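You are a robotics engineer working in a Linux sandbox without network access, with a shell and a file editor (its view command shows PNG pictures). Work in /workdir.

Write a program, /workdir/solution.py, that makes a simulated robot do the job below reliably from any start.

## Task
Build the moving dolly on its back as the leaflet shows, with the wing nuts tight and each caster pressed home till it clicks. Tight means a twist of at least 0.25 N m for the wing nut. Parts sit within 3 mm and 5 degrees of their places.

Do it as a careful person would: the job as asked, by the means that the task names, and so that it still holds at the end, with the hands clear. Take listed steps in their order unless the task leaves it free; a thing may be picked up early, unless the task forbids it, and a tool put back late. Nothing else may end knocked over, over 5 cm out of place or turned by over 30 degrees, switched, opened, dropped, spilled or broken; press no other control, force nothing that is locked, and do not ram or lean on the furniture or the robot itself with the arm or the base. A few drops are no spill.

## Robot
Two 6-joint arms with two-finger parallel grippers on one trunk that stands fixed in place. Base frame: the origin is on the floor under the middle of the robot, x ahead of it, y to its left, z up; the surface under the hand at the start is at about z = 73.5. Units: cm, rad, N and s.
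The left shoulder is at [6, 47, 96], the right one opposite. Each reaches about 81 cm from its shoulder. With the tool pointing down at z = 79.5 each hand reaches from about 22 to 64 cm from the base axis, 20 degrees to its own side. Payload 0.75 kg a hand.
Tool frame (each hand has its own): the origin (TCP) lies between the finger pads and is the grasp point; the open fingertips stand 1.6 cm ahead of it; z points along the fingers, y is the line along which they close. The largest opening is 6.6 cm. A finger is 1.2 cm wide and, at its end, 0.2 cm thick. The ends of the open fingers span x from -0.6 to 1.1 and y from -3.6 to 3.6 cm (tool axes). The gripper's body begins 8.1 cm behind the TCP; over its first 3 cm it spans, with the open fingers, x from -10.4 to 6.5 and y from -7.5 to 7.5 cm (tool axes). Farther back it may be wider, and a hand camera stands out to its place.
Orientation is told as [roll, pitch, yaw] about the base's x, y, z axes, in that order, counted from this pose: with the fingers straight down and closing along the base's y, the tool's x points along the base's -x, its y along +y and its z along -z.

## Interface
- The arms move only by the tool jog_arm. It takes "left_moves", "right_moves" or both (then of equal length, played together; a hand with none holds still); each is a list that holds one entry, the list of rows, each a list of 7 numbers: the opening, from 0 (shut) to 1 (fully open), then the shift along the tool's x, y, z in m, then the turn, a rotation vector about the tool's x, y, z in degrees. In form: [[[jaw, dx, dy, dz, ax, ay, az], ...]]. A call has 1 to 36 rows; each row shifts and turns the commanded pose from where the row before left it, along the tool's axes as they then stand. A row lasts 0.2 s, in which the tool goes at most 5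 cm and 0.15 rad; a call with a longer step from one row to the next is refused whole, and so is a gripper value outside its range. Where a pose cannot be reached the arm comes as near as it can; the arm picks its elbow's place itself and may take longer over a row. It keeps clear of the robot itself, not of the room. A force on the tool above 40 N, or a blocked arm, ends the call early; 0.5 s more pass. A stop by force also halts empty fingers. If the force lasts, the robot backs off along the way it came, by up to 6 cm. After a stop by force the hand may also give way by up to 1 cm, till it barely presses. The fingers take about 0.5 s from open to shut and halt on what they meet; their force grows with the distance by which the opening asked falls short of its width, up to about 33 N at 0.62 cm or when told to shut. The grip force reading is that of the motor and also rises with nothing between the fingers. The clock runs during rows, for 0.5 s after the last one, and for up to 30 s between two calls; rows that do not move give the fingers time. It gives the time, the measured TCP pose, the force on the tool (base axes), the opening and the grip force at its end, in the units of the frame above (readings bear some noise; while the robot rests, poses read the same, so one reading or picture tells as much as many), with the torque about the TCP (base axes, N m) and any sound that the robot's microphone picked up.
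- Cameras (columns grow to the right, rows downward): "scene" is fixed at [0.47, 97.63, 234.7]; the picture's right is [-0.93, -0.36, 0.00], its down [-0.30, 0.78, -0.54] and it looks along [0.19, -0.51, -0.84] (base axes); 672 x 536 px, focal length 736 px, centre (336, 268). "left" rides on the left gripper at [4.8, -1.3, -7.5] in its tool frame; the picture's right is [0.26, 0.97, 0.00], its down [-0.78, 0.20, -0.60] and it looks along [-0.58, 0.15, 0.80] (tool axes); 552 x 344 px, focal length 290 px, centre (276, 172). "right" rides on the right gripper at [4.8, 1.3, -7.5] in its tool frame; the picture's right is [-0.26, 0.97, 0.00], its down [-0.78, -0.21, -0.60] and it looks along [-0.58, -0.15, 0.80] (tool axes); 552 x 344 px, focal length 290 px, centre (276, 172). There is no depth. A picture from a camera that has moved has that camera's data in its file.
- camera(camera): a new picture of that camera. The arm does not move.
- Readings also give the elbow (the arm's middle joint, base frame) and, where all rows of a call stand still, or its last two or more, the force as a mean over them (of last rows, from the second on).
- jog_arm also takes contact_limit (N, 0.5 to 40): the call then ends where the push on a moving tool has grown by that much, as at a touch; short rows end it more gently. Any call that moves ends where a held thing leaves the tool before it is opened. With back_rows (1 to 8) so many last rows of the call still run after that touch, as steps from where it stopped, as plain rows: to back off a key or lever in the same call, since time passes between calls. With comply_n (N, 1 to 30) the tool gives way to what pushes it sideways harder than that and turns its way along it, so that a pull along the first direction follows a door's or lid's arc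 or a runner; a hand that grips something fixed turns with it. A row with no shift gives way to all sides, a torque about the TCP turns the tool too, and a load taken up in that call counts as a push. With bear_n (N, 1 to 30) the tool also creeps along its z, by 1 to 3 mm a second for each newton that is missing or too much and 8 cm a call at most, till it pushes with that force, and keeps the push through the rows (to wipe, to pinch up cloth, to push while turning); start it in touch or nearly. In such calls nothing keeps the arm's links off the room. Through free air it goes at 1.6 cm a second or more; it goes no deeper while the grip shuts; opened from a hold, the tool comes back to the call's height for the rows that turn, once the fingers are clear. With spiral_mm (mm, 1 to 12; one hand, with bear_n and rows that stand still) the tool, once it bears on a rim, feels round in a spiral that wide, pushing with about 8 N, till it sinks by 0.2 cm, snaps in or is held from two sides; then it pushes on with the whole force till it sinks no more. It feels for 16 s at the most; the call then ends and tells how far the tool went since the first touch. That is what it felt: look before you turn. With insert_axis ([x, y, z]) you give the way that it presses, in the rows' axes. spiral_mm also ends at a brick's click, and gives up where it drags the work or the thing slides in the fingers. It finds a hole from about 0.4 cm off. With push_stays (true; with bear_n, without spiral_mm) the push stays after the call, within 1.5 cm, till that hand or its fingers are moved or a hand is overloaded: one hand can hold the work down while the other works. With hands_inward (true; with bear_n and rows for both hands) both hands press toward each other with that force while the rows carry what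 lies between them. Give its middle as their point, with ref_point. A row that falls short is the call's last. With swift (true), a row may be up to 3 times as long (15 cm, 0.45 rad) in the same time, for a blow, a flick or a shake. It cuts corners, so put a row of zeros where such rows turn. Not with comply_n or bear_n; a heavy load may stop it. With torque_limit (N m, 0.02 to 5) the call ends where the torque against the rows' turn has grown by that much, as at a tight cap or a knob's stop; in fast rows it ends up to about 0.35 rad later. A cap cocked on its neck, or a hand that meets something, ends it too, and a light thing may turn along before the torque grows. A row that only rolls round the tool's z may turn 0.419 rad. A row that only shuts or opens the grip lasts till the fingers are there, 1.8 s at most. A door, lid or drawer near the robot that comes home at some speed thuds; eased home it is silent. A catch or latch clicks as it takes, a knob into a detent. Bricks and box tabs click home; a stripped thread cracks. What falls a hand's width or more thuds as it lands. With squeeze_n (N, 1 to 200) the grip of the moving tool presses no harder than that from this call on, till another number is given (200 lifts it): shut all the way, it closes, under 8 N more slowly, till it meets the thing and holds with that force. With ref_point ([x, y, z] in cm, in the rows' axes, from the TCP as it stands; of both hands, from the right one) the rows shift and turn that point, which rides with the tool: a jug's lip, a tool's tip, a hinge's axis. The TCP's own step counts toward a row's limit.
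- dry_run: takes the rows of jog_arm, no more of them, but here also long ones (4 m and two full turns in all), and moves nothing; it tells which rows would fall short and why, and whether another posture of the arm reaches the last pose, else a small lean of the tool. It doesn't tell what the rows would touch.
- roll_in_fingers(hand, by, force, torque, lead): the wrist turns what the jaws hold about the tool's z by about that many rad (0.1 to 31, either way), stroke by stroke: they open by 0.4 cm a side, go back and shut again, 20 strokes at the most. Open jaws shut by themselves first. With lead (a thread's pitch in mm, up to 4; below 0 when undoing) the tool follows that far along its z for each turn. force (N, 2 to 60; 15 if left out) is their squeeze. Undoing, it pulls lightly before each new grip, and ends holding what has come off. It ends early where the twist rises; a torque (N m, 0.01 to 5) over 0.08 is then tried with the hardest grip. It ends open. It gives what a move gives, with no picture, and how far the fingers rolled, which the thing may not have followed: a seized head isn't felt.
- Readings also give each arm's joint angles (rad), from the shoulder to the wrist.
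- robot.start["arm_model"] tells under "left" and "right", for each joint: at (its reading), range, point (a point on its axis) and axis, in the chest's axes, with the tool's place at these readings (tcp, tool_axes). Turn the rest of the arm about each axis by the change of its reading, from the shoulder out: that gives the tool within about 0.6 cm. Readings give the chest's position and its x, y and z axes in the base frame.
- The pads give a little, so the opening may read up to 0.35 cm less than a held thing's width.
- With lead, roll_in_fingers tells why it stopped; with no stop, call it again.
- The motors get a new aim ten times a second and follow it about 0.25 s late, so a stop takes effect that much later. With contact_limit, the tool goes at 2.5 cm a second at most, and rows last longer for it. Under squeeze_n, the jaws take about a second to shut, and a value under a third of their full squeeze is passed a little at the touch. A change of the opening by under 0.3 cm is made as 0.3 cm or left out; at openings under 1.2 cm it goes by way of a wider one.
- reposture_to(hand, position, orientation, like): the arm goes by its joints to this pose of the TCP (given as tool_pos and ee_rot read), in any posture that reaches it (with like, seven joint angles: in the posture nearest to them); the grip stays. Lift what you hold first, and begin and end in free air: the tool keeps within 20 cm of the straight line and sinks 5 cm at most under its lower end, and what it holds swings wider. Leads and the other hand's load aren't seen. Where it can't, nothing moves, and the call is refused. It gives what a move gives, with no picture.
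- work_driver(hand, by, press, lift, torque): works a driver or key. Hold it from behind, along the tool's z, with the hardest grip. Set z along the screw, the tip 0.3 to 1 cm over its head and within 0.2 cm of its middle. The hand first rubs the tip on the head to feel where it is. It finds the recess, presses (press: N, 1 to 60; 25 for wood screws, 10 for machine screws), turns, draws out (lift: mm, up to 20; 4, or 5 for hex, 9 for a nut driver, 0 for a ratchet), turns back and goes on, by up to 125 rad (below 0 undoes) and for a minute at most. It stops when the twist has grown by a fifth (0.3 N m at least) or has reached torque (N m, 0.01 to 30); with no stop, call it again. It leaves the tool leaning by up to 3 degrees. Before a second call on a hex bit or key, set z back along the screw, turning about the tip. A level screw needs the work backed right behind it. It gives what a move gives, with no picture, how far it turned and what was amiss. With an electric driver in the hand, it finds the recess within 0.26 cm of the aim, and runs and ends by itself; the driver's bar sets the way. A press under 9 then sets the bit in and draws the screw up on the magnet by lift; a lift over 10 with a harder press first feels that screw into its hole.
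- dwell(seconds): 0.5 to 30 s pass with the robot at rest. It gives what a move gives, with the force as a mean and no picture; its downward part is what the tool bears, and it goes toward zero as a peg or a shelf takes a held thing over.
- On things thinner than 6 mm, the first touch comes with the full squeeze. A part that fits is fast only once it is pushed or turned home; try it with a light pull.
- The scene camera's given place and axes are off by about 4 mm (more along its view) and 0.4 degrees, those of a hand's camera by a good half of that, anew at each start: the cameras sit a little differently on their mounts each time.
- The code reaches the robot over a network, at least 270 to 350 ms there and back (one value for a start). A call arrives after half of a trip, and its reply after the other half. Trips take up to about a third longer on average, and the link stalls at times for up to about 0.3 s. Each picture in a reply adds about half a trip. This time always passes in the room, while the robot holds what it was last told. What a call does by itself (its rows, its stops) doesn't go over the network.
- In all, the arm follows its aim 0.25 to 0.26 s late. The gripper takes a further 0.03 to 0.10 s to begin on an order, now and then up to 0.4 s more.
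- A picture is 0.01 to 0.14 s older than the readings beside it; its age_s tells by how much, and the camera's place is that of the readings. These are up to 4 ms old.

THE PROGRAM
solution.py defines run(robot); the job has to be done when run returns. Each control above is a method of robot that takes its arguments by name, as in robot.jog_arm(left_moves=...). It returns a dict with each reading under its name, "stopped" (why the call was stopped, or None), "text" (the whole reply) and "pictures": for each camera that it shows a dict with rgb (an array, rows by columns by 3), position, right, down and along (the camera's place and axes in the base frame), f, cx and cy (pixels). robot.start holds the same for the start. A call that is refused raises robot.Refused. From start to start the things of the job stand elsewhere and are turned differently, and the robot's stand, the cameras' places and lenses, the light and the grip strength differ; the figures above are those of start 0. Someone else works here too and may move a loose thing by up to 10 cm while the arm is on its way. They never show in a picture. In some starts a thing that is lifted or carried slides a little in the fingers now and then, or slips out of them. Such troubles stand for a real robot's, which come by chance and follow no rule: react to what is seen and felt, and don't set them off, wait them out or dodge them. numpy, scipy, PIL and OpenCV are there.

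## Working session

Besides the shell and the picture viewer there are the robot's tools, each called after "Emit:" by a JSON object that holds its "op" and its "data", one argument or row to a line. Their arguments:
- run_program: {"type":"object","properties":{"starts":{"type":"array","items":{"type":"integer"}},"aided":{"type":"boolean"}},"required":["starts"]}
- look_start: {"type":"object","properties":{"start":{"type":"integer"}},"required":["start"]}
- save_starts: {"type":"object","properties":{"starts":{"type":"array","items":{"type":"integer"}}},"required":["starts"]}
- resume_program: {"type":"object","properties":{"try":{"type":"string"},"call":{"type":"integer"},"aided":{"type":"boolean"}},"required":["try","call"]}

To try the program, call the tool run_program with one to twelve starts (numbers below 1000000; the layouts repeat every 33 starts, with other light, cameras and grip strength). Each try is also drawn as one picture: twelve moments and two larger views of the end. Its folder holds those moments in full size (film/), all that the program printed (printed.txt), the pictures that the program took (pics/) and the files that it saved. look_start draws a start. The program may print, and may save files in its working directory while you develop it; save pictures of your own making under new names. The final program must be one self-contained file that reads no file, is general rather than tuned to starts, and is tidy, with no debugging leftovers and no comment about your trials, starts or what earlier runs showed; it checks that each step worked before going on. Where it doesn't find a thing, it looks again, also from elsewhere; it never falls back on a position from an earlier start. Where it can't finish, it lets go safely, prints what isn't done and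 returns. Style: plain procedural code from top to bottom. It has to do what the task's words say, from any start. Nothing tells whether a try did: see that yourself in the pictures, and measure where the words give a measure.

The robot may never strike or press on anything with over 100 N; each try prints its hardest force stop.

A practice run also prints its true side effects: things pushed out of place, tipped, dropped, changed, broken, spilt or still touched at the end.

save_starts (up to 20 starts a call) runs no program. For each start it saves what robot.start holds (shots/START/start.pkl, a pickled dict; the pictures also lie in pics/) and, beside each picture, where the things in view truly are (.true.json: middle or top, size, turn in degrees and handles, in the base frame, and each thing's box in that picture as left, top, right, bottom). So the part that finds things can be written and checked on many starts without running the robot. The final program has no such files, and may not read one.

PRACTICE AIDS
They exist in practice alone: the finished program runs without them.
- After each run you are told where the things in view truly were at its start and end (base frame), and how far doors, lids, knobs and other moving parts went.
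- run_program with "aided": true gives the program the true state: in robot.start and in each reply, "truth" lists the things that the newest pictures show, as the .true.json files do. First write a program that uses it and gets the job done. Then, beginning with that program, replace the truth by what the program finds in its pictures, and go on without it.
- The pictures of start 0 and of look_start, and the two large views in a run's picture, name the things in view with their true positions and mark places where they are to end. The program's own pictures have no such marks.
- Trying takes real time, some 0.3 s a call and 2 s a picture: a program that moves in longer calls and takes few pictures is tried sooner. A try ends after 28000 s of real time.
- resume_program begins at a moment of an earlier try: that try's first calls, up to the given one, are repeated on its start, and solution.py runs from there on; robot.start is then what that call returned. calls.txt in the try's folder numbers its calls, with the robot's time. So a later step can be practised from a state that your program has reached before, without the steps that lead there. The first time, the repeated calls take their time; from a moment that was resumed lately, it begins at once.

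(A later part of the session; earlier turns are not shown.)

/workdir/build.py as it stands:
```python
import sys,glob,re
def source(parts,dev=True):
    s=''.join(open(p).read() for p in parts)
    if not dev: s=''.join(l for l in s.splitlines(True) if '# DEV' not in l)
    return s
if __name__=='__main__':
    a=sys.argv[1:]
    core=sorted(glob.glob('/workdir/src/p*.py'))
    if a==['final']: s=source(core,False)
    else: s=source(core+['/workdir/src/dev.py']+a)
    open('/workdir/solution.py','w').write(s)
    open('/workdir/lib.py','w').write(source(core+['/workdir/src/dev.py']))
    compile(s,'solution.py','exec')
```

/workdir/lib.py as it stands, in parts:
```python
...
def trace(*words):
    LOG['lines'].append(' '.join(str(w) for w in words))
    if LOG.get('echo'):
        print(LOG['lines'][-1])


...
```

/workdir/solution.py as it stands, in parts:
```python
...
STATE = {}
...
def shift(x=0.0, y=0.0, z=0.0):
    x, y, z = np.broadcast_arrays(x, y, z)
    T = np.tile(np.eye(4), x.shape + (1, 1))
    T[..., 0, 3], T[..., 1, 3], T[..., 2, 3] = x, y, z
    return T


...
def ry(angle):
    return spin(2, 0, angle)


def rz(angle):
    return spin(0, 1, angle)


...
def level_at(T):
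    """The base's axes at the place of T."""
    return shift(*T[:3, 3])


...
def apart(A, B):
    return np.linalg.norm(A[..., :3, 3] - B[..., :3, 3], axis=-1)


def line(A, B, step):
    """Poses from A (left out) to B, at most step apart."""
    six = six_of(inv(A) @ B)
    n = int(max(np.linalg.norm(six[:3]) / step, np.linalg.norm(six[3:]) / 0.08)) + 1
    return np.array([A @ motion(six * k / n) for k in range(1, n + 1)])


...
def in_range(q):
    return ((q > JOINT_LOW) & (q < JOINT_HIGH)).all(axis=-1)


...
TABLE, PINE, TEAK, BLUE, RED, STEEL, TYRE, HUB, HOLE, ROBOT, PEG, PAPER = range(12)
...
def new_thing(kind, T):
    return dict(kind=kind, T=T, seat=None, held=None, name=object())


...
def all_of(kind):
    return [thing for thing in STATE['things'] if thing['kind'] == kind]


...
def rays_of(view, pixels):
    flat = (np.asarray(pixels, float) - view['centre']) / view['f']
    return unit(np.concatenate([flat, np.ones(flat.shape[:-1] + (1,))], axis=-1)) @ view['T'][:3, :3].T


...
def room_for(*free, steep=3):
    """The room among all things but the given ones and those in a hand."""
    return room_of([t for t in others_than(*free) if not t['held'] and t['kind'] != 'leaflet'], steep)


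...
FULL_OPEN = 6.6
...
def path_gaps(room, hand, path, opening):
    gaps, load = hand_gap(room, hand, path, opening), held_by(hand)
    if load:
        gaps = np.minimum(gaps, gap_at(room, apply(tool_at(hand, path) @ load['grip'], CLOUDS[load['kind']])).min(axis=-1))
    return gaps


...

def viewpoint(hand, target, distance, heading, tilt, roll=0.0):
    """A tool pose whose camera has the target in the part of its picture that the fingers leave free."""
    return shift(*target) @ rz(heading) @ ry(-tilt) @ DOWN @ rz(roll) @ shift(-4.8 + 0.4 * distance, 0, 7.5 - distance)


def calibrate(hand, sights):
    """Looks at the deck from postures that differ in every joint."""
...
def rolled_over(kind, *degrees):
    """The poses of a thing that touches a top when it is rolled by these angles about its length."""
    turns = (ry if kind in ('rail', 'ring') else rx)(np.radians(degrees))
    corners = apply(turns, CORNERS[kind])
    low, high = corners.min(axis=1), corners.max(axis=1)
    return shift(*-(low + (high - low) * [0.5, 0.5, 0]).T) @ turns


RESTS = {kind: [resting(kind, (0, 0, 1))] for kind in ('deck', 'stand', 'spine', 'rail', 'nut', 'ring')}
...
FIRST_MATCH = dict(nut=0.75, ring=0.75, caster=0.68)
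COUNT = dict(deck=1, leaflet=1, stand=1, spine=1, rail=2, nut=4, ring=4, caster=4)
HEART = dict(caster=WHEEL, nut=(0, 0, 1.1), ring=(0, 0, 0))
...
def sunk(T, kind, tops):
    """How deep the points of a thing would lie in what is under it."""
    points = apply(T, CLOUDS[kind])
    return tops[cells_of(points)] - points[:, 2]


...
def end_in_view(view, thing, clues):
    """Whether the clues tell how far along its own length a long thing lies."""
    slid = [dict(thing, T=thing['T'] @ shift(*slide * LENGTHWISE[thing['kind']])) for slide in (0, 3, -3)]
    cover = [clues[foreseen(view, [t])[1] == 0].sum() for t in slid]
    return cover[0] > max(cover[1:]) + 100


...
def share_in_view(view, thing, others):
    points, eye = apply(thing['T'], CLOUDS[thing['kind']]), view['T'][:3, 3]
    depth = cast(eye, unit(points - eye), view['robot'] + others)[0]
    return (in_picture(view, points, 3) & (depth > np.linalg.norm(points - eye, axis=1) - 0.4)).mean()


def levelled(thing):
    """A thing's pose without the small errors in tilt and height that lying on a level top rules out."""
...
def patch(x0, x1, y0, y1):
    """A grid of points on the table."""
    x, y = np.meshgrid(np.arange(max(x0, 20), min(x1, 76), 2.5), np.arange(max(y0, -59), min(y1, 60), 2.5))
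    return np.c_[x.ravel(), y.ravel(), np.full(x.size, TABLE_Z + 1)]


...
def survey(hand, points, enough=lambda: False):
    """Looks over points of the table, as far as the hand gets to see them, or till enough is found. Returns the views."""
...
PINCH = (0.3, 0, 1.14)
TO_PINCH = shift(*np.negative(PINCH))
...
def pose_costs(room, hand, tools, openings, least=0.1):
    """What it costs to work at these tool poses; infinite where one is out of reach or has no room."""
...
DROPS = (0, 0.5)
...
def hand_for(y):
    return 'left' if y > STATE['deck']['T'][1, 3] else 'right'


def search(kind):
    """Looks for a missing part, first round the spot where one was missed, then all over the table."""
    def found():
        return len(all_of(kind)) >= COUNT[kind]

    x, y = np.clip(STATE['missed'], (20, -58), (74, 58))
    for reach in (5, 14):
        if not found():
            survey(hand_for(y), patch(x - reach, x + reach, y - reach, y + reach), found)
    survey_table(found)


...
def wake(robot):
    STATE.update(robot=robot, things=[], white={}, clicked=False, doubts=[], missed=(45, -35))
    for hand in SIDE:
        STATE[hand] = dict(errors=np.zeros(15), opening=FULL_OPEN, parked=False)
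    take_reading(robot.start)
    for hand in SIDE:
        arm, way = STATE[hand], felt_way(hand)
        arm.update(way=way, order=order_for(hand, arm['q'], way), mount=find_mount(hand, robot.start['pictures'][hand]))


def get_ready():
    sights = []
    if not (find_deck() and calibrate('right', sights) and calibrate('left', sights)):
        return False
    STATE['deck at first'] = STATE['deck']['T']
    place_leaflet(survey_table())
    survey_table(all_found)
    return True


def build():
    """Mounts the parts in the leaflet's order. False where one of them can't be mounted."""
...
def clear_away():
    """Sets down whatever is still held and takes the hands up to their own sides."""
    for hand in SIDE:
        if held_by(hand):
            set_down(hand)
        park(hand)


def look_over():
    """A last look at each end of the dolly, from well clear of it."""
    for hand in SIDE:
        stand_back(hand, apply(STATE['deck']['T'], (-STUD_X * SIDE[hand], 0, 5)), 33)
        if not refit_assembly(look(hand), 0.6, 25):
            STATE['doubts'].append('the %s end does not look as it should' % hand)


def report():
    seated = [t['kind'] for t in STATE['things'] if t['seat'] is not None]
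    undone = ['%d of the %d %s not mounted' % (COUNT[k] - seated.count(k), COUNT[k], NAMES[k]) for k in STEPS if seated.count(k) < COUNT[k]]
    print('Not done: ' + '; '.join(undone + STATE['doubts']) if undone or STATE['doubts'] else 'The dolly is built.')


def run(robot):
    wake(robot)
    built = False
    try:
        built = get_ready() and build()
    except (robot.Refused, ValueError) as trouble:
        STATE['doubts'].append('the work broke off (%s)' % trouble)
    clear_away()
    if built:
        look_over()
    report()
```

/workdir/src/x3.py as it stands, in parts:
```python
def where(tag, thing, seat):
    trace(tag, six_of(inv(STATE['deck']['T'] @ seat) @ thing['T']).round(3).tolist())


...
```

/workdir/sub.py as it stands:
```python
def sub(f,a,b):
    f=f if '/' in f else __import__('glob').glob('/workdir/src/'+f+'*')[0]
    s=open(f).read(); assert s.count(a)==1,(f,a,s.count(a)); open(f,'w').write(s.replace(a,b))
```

```bash
cd /workdir && python3 - <<'E'
import re,glob
from sub import sub
for p in glob.glob('src/p*.py'):
    s=open(p).read()
    t=s.replace('viewpoint(hand, ','viewpoint(')
    if t!=s: open(p,'w').write(t); print(p)
sub('p9','''    x, y = np.clip(STATE['missed'], (20, -58), (74, 58))
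    for reach in (5, 14):
        if not found():
            survey(hand_for(y), patch(x - reach, x + reach, y - reach, y + reach), found)
''','''    if STATE['missed'] is not None:
        x, y = np.clip(STATE['missed'], (20, -58), (74, 58))
        for reach in (5, 14):
            if not found():
                survey(hand_for(y), patch(x - reach, x + reach, y - reach, y + reach), found)
''')
sub('p9',"missed=(45, -35))","missed=None)")
sub('p9','''calibrate('left', sights)):
        return False
''','''calibrate('left', sights)):
        STATE['doubts'].append('the deck was not seen well enough')
        return False
''')
sub('p9','''def run(robot):
    wake(robot)
    built = False
    try:
        built = get_ready() and build()
    except (robot.Refused, ValueError) as trouble:
        STATE['doubts'].append('the work broke off (%s)' % trouble)
        import traceback; trace(traceback.format_exc())  # DEV
    clear_away()
    if built:
        look_over()
    report()
''','''def carry_out(stage):
    """Runs a stage of the job; where it breaks off, that goes into the report."""
    try:
        return stage()
    except (STATE['robot'].Refused, ValueError, IndexError, cv2.error) as trouble:
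        STATE['doubts'].append('%s broke off (%s)' % (stage.__name__, trouble))
        import traceback; trace(traceback.format_exc())  # DEV
        return False


def run(robot):
    wake(robot)
    built = carry_out(get_ready) and carry_out(build)
    carry_out(clear_away)
    if built:
        carry_out(look_over)
    report()
''')
E
python3 build.py final; grep -n "viewpoint(" solution.py; awk 'length>135{print NR": "$0}' solution.py
```

```text
src/p8_skills.py
src/p6a_looks.py
src/p6b_finding.py
931:def viewpoint(target, distance, heading, tilt, roll=0.0):
943:    poses = np.array([viewpoint((x + a, y + s * b, 75), d, -s * heading, tilt, roll) for a, b, d, heading, tilt, roll in
1283:    poses = np.array([viewpoint(target, distance, heading + turn, tilt, roll) for target, heading, (distance, turn, tilt, roll) in
1343:            travel(hand, viewpoint((38, y, TABLE_Z), 36, -0.7 * SIDE[hand], 0.1), FULL_OPEN)
1631:    poses = np.array([viewpoint(point, distance + more, heading + turn, tilt) for more in (0, 4)
286:     return prism([(0, 0), (0.1, 0), (top + 0.1, LEAFLET_HEIGHT), (top, LEAFLET_HEIGHT)], -LEAFLET_HALF, LEAFLET_HALF, PAPER, ON_EDGE, 1.0)
734:     return GIVE * [(-SIDE[hand] * T[:3, 2] if k in (0, 3, 5) else T[:3, 1]) @ np.cross(links[5][:3, 3] - T[:3, 3], [0, 0, -force / 100])
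987: PAINTS = np.array([(0, 0, 0, TABLE), (-0.45, 0, 0, TABLE), (-0.15, 0.145, 0.27, PINE), (-0.6, 0.17, 0.25, PINE), (-0.7, 0.32, 0.33, TEAK),
1080:     poses = [shift(*wheel[:2], pose[2, 3]) @ rz(k * PI / 6) @ shift(*-apply(r, WHEEL)[:2]) @ r for r in RESTS[kind][:2] for k in range(12)]
1092:     spread = [slack, slack, 0.1 + tilt * max(RADIUS[thing['kind']] / 2 - 2, 1), tilt, tilt, turn or slack / max(RADIUS[thing['kind']], 3) * 1.5]
1199:             seeds = points[shows & ~hidden & on_table(points - [20 * (kind == 'leaflet'), 0, 0]) & (near | (kind in ('deck', 'leaflet')))]
1286:     poses = poses[in_range(q) & (q[:, 2] > 0.55) & (poses[:, 2, 3] > 88) & (poses[:, 0, 3] < 64) & (hand_gap(room_for(steep=1), hand, q, FULL_OPEN) > 3.5)]
1291:     return poses, (abs(across) < 0.8 * depth) & (abs(down / depth + 0.25) < 0.23) & (far < np.minimum(42, 1.45 * height)) & past_platform
1379:         ways += [(shift(0, y, 1.1 if y else 2.1) @ ry(PI) @ rz(PI / 2) @ ry(t), 4.58, abs(y) / 2) for y in (0, 3, -3) for t in tilts[:5]]
1393:                  for z, width, cost in ((0.45, 3.8, 3), (-1.2, 1.07, 4.5)) for side in (1, -1) for turn in (0, 0.35, -0.35, 0.65, -0.65)
1471:         spots = spots[(np.hypot(*(spots - thing['T'][:3, 3])[:, :2].T) > 11) & (abs(apply(inv(deck), spots)[:, :2]) > (27, 19)).any(axis=1)]
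1584:     turned = [grip @ T for T in swivels(thing['kind'], turns)] + list(shift(*PINCH) @ ry(np.array([0.2, -0.2, 0.45, -0.45])) @ TO_PINCH @ grip)
1602:     fit([view], trials, others_than(*trials), [(trials, pivot, [slack, slack, 0.1, 0.003, 0.003, slack / 25])], (int(40 * slack) + 6, 8, 4))
1619:     fit([view], trials, others_than(*trials), freedoms + [(trials, trials[0]['T'], [0.1, 0.1, 0.05, 0.001, 0.001, 0.004])], (7, 4, 2.5))
1706:     if apart(thing['T'] @ grasp, planned @ grasp) > 2 or np.isinf(pose_costs(room_for(thing), hand, levelled(thing) @ grasp, opening, -0.1)):
1790: TIP_LEANS = (ALL_ROUND[:, None] @ ry(np.radians([0, 12, -12, 24, -24, 36, -36, 48, -48])) @ DOWN @ shift(-0.3, 0, -1.59)).reshape(-1, 4, 4)
1801:     return np.array([pose_costs(before, hand, tools, 0) + pose_costs(after, hand, shift(*np.transpose(ways))[:, None] @ tools, 0) for hand in hands])
1881:     costs += [np.inf if max(sunk(shift(*way * k) @ thing['T'], kind, room['tops']).max() for k in (0.5, 1)) > 0.6 else np.linalg.norm(way) for way in ways]
1992:             shove(hand, np.array([0, 0, -min(height - LET_GO[thing['kind']], 0.35 if height > entry - 0.5 else 0.9)]), 0.3, touching=True)
2107:         reply = roll(hand, min(PI + RUN_UP, 2.7 - begun), 0.4 if height > 0.24 else 0.085, opening=NARROW, torque_limit=0.15, touching=True)
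2306:     undone = ['%d of the %d %s not mounted' % (COUNT[k] - seated.count(k), COUNT[k], NAMES[k]) for k in STEPS if seated.count(k) < COUNT[k]]
```

```bash
cd /workdir && cp solution.py /tmp/before.py && python3 - <<'E'
import glob,re,tokenize,io
LIM=130
def wrap(line):
    """Break inside brackets at the shallowest comma / operator / 'for', aligned with the opening bracket."""
    if len(line)<=LIM or '# DEV' in line or line.lstrip().startswith(('#','"""')): return [line]
    stack=[];cands=[];q=None
    ind=len(line)-len(line.lstrip())
    for i,c in enumerate(line):
        if q:
            if c==q: q=None
            continue
        if c in '\'"': q=c
        elif c in '([{': stack.append(i)
        elif c in ')]}':
            if stack: stack.pop()
        elif c==' ' and i<=LIM:
            rest=line[i+1:]; prev=line[:i]
            kind=0 if rest.startswith(('for ',)) else 1 if prev.endswith(',') else 2 if rest.startswith(('+ ','& ','| ','if ','or ','and ','@ ')) else None
            col=stack[-1]+1 if stack else None
            if kind is not None and col is not None and col+len(rest)<=LIM and i>50:
                cands.append((len(stack)*2+kind-i/60,i,col))
    if not cands: return [line]
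    _,i,col=min(cands)
    return [line[:i],' '*col+line[i+1:]]
for p in sorted(glob.glob('src/p*.py')):
    out=[]
    for l in open(p).read().split('\n'): out+=wrap(l)
    open(p,'w').write('\n'.join(out))
E
python3 build.py final; python3 -c "
import ast
print(ast.dump(ast.parse(open('/tmp/before.py').read()))==ast.dump(ast.parse(open('/workdir/solution.py').read())))"; diff /tmp/before.py solution.py | grep '^>' | cut -c3-; echo; awk 'length>132{print NR": "$0}' solution.py
```

```text
True
    return prism([(0, 0), (0.1, 0), (top + 0.1, LEAFLET_HEIGHT), (top, LEAFLET_HEIGHT)], -LEAFLET_HALF, LEAFLET_HALF, PAPER,
                 ON_EDGE, 1.0)
        gap = np.minimum(gap, np.maximum(np.maximum(0.88 * (LEAFLET_SLOPE * z - x), abs(y) - LEAFLET_HALF),
                                         z - LEAFLET_HEIGHT) - 1)
    return GIVE * [(-SIDE[hand] * T[:3, 2] if k in (0, 3, 5) else T[:3, 1])
                   @ np.cross(links[5][:3, 3] - T[:3, 3], [0, 0, -force / 100])
            return dict(hand=view['camera'], q=view['q'], deck=inv(view['T']) @ seen['T'],
                        weight=np.linalg.cholesky(inv(doubt)).T)
FALLEN = {kind: rolled_over(kind, *degrees) for kind,
          degrees in dict(spine=[90], rail=[90, 130, 180], nut=[114], ring=[90]).items()}
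PAINTS = np.array([(0, 0, 0, TABLE), (-0.45, 0, 0, TABLE), (-0.15, 0.145, 0.27, PINE), (-0.6, 0.17, 0.25, PINE),
                   (-0.7, 0.32, 0.33, TEAK),
    rays, eye = rays_of(view, np.stack(np.meshgrid(np.arange(width), np.arange(height)), axis=-1).reshape(-1, 2)), view['T'][:3,
                                                                                                                             3]
    poses = [shift(*wheel[:2], pose[2, 3]) @ rz(k * PI / 6) @ shift(*-apply(r, WHEEL)[:2]) @ r for r in RESTS[kind][:2]
             for k in range(12)]
    spread = [slack, slack, 0.1 + tilt * max(RADIUS[thing['kind']] / 2 - 2, 1), tilt, tilt,
              turn or slack / max(RADIUS[thing['kind']], 3) * 1.5]
            seeds = points[shows & ~hidden & on_table(points - [20 * (kind == 'leaflet'), 0, 0])
                           & (near | (kind in ('deck', 'leaflet')))]
            if best['match'] < 0.75 and kind in HEART and len(all_of(kind)) < COUNT[kind] and share_in_view(view, plain,
                                                                                                            []) > 0.9:
            good = matches(best) and best['doubt'] < (2.5 if kind == 'leaflet' else 0.4) and best['match'] > FIRST_MATCH.get(kind,
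                                                                                                                             0)
                good = end_in_view(view, best, np.where(paint == stuff, -1,
                                                        1) * ((np.isin(stuff, (TABLE, PINE)) | shows) & ~hidden))
    poses = poses[in_range(q) & (q[:, 2] > 0.55) & (poses[:, 2, 3] > 88) & (poses[:, 0, 3] < 64)
                  & (hand_gap(room_for(steep=1), hand, q, FULL_OPEN) > 3.5)]
    return poses, (abs(across) < 0.8 * depth) & (abs(down / depth
                                                     + 0.25) < 0.23) & (far < np.minimum(42, 1.45 * height)) & past_platform
        ways += [(shift(0, y, 1.1 if y else 2.1) @ ry(PI) @ rz(PI / 2) @ ry(t), 4.58, abs(y) / 2) for y in (0, 3, -3)
                 for t in tilts[:5]]
                 for z, width, cost in ((0.45, 3.8, 3), (-1.2, 1.07, 4.5)) for side in (1, -1) for turn in (0, 0.35, -0.35, 0.65,
                                                                                                            -0.65)
        spots = spots[(np.hypot(*(spots - thing['T'][:3, 3])[:, :2].T) > 11)
                      & (abs(apply(inv(deck), spots)[:, :2]) > (27, 19)).any(axis=1)]
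            move = cheapest([other], pick_costs([other], whim), places,
                            place_costs(room, other['kind'], places) + tightness[:, None])
    turned = [grip @ T for T in swivels(thing['kind'], turns)] + list(shift(*PINCH) @ ry(np.array([0.2, -0.2, 0.45, -0.45]))
                                                                      @ TO_PINCH @ grip)
    trials = [dict(t, T=deck if t['seat'] is None else deck @ t['seat'])
              for t in assembly() if t['kind'] not in ('nut', 'caster')]
    fit([view], trials, others_than(*trials), [(trials, pivot, [slack, slack, 0.1, 0.003, 0.003, slack / 25])],
        (int(40 * slack) + 6, 8, 4))
    freedoms = [([t], t['T'], [PLAY_IN_SEAT[t['kind']]] * 2 + [0.02, 0.001, 0.001, PLAY_IN_SEAT[t['kind']] / 7])
                for t in trials[1:]]
    fit([view], trials, others_than(*trials), freedoms + [(trials, trials[0]['T'], [0.1, 0.1, 0.05, 0.001, 0.001, 0.004])],
        (7, 4, 2.5))
    cost = abs(q - arm['q']) @ [2, 2, 1, 1, 1, 0.6] + 100 * ~in_range(q) + 100 * (path_gaps(room_for(steep=1), hand, q,
                                                                                            FULL_OPEN) < 2)
    if apart(thing['T'] @ grasp, planned @ grasp) > 2 or np.isinf(pose_costs(room_for(thing), hand, levelled(thing) @ grasp,
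                                                                             opening, -0.1)):
    costs = np.array([costs[:, None] + 20 * drop + pose_costs(room, hand, shift(z=drop) @ places @ inv(thing['grip']), opening,
                                                              -0.1)
TIP_LEANS = (ALL_ROUND[:, None] @ ry(np.radians([0, 12, -12, 24, -24, 36, -36, 48, -48])) @ DOWN
             @ shift(-0.3, 0, -1.59)).reshape(-1, 4, 4)
    return np.array([pose_costs(before, hand, tools, 0) + pose_costs(after, hand, shift(*np.transpose(ways))[:, None] @ tools, 0)
                     for hand in hands])
    costs += [np.inf if max(sunk(shift(*way * k) @ thing['T'], kind, room['tops']).max()
                            for k in (0.5, 1)) > 0.6 else np.linalg.norm(way) for way in ways]
            shove(hand, np.array([0, 0, -min(height - LET_GO[thing['kind']], 0.35 if height > entry - 0.5 else 0.9)]), 0.3,
                  touching=True)
    best = max((fit_loose(view, dict(nut, T=nut['T'] @ rz(turn)), 0.08, 0.15, 0.02) for turn in np.arange(-4, 4) * PI / 8),
               key=merit)
        reply = roll(hand, min(PI + RUN_UP, 2.7 - begun), 0.4 if height > 0.24 else 0.085, opening=NARROW, torque_limit=0.15,
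                     touching=True)
    undone = ['%d of the %d %s not mounted' % (COUNT[k] - seated.count(k), COUNT[k], NAMES[k])
              for k in STEPS if seated.count(k) < COUNT[k]]

2003:     poses = shift(0.2 * size * np.cos(angles), 0.2 * size * np.sin(angles)) @ level_at(order) @ rz(0.035 * size * np.sin(1.5 * angles))
```

```bash
cd /workdir && python3 - <<'E'
import glob,re
S={p:open(p).read() for p in sorted(glob.glob('src/p*.py'))}
def fix(old,new):
    pat=r'\s+'.join(map(re.escape,old.split()))
    hits=[(p,m) for p,s in S.items() for m in re.finditer(pat,s)]
    assert len(hits)==1,(old,len(hits))
    p,m=hits[0]; S[p]=S[p][:m.start()]+new+S[p][m.end():]
fix("FALLEN = {kind: rolled_over(kind, *degrees) for kind, degrees in","FALLEN = {kind: rolled_over(kind, *degrees)\n          for kind, degrees in")
fix("""(-0.7, 0.32, 0.33, TEAK), (-1.2, 0.34, 0.28, TEAK), (-0.48, -0.33, -0.4, BLUE), (-0.85, 0.88, 0.06, RED), (-1.15, 0, -0.02, TYRE)])""",
"""(-0.7, 0.32, 0.33, TEAK), (-1.2, 0.34, 0.28, TEAK), (-0.48, -0.33, -0.4, BLUE), (-0.85, 0.88, 0.06, RED),
                   (-1.15, 0, -0.02, TYRE)])""")
fix("rays, eye = rays_of(view, np.stack(np.meshgrid(np.arange(width), np.arange(height)), axis=-1).reshape(-1, 2)), view['T'][:3, 3]",
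"pixels = np.stack(np.meshgrid(np.arange(width), np.arange(height)), axis=-1).reshape(-1, 2)\n    rays, eye = rays_of(view, pixels), view['T'][:3, 3]")
fix("""plain = new_thing(kind, pose @ RESTS[kind][0]) if best['match'] < 0.75 and kind in HEART and len(all_of(kind)) < COUNT[kind] and share_in_view(view, plain, []) > 0.9:""",
"""plain, missing = new_thing(kind, pose @ RESTS[kind][0]), len(all_of(kind)) < COUNT[kind]
            if best['match'] < 0.75 and kind in HEART and missing and share_in_view(view, plain, []) > 0.9:""")
fix("kind in ('spine', 'rail') and len(all_of(kind)) < COUNT[kind] and score","kind in ('spine', 'rail') and missing and score")
fix("(2.5 if kind == 'leaflet' else 0.4) and best['match'] > FIRST_MATCH.get(kind, 0)","(2.5 if kind == 'leaflet' else 0.4)\n            good = good and best['match'] > FIRST_MATCH.get(kind, 0)")
fix("good = end_in_view(view, best, np.where(paint == stuff, -1, 1) * ((np.isin(stuff, (TABLE, PINE)) | shows) & ~hidden))",
"telling = (np.isin(stuff, (TABLE, PINE)) | shows) & ~hidden\n                good = end_in_view(view, best, np.where(paint == stuff, -1, 1) * telling)")
fix("return poses, (abs(across) < 0.8 * depth) & (abs(down / depth + 0.25) < 0.23) & (far","framed = (abs(across) < 0.8 * depth) & (abs(down / depth + 0.25) < 0.23)\n    return poses, framed & (far")
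fix("for side in (1, -1) for turn in (0, 0.35, -0.35, 0.65, -0.65) for t in (0, 0.35, -0.35, 0.7)","for side in (1, -1)\n                 for turn in (0, 0.35, -0.35, 0.65, -0.65) for t in (0, 0.35, -0.35, 0.7)")
fix("turns)] + list(shift(*PINCH) @ ry(np.array([0.2, -0.2, 0.45, -0.45])) @ TO_PINCH @ grip)","turns)]\n    turned += list(shift(*PINCH) @ ry(np.array([0.2, -0.2, 0.45, -0.45])) @ TO_PINCH @ grip)")
fix("100 * ~in_range(q) + 100 * (path_gaps(room_for(steep=1), hand, q, FULL_OPEN) < 2)","100 * ~in_range(q)\n    cost += 100 * (path_gaps(room_for(steep=1), hand, q, FULL_OPEN) < 2)")
fix("if apart(thing['T'] @ grasp, planned @ grasp) > 2 or np.isinf(pose_costs(room_for(thing), hand, levelled(thing) @ grasp, opening, -0.1)):",
"hemmed_in = np.isinf(pose_costs(room_for(thing), hand, levelled(thing) @ grasp, opening, -0.1))\n    if hemmed_in or apart(thing['T'] @ grasp, planned @ grasp) > 2:")
fix("costs = np.array([costs[:, None] + 20 * drop + pose_costs(room, hand, shift(z=drop) @ places @ inv(thing['grip']), opening, -0.1) for drop in DROPS])",
"tools = places @ inv(thing['grip'])\n    costs = np.array([costs[:, None] + 20 * drop + pose_costs(room, hand, shift(z=drop) @ tools, opening, -0.1) for drop in DROPS])")
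fix("costs += [np.inf if max(sunk(shift(*way * k) @ thing['T'], kind, room['tops']).max() for k in (0.5, 1)) > 0.6 else np.linalg.norm(way) for way in ways]",
"blocked = [max(sunk(shift(*way * k) @ thing['T'], kind, room['tops']).max() for k in (0.5, 1)) > 0.6 for way in ways]\n    costs += np.where(blocked, np.inf, np.linalg.norm(ways, axis=1))")
fix("@ level_at(order) @ rz(0.035 * size * np.sin(1.5 * angles)) poses = poses @ inv(level_at(order)) @ order",
"@ level_at(order)\n    poses = poses @ rz(0.035 * size * np.sin(1.5 * angles)) @ inv(level_at(order)) @ order")
for p,s in S.items(): open(p,'w').write(s)
E
python3 build.py final; python3 lint.py; awk 'length>132{print NR": "$0}' solution.py; grep -n "#" solution.py | grep -v "# ----" | cut -c1-170; grep -n "def refit_grip" -A 8 solution.py; grep -n "def stand_back" -A 12 solution.py; python3 -c "import time;t=time.time();import solution;print(time.time()-t)"
```

```text
unused top: ['run']
defined twice: []
undefined top kind
undefined top shape
undefined top s
undefined top corners
undefined top side
undefined top degrees
long lines: 0 131
[]
156:# Each material against the table: log brightness, red over green, green over blue.
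991:# The materials in light and shade, against the table: log brightness, red over green, green over blue.
1375:# How far over its seat a part is let go: the fingers that hold a rail have to stay over the spine.
1693:# The opening at which fingertips that are a little too low meet a wing nut's flange.
1695:# How far over a top a part may be let go, where the fingertips would otherwise meet that top first.
1925:# How far over its seat a part first meets what it goes on, and the point of it that has to line up.
1929:# How low a part has to be brought before it is let go.
1931:# A part that seems no farther than this from its place is on its pins; one that isn't lies much farther off.
2072:# The openings that clear and that catch the wings, the angle at which the fingers meet these, and the run-up.
2216:        thing['seat'] = None  # Till it is tight it counts as loose, and is taken hold of again.
1597:def refit_grip(hand, view, slack=1.0):
1598-    """Fits how the part lies in the fingers, with more slack where it seems to have slid or turned."""
1599-    thing, trials = held_by(hand), []
1600-    grip, turns = thing['grip'], (0.15, 0.3, 0.45, 0.6, 0.75) if thing['kind'] == 'nut' else (0.1, 0.25, 0.45)
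1601-    turned = [grip @ T for T in swivels(thing['kind'], turns)]
1602-    turned += list(shift(*PINCH) @ ry(np.array([0.2, -0.2, 0.45, -0.45])) @ TO_PINCH @ grip)
1603-    for scale, T in [(slack, grip)] + [(1, T) for T in turned] + [(2, grip), (4, grip)]:
1604-        trial = dict(thing, T=view['tool'] @ T)
1605-        spread = scale * np.array([0.2, 0.06 + 0.06 / scale, 0.15, 0.03, 0.08, 0.03])
1650:def stand_back(hand, point, distance=18, elsewhere=False):
1651-    """Raises the hand to where its camera has the point well in view, if asked from another side than now."""
1652-    arm, heading = STATE[hand], yaw_of(tool_of(hand) @ DOWN)
1653-    poses = np.array([viewpoint(point, distance + more, heading + turn, tilt) for more in (0, 4)
1654-                      for turn in np.arange(-6, 7) * 0.4 for tilt in (0, 0.25, -0.25, 0.5, -0.5)])
1655-    q = joints_for(hand, poses)
1656-    cost = abs(q - arm['q']) @ [2, 2, 1, 1, 1, 0.6] + 100 * ~in_range(q)
1657-    cost += 100 * (path_gaps(room_for(steep=1), hand, q, FULL_OPEN) < 2)
1658-    cost += 50 * elsewhere * (apart(poses @ arm['mount'], tool_of(hand) @ arm['mount']) < 11)
1659-    return travel(hand, poses[cost.argmin()], None if held_by(hand) else FULL_OPEN)
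1660-
1661-
1662-def find_assembly(hand):
0.8678975105285645
```

```bash
cd /workdir && cp -r src old/src_036 && cp solution.py old/final_036.py && md5sum solution.py
```

```text
6e73aacb959c7a535b797620d6c7941a  solution.py
```

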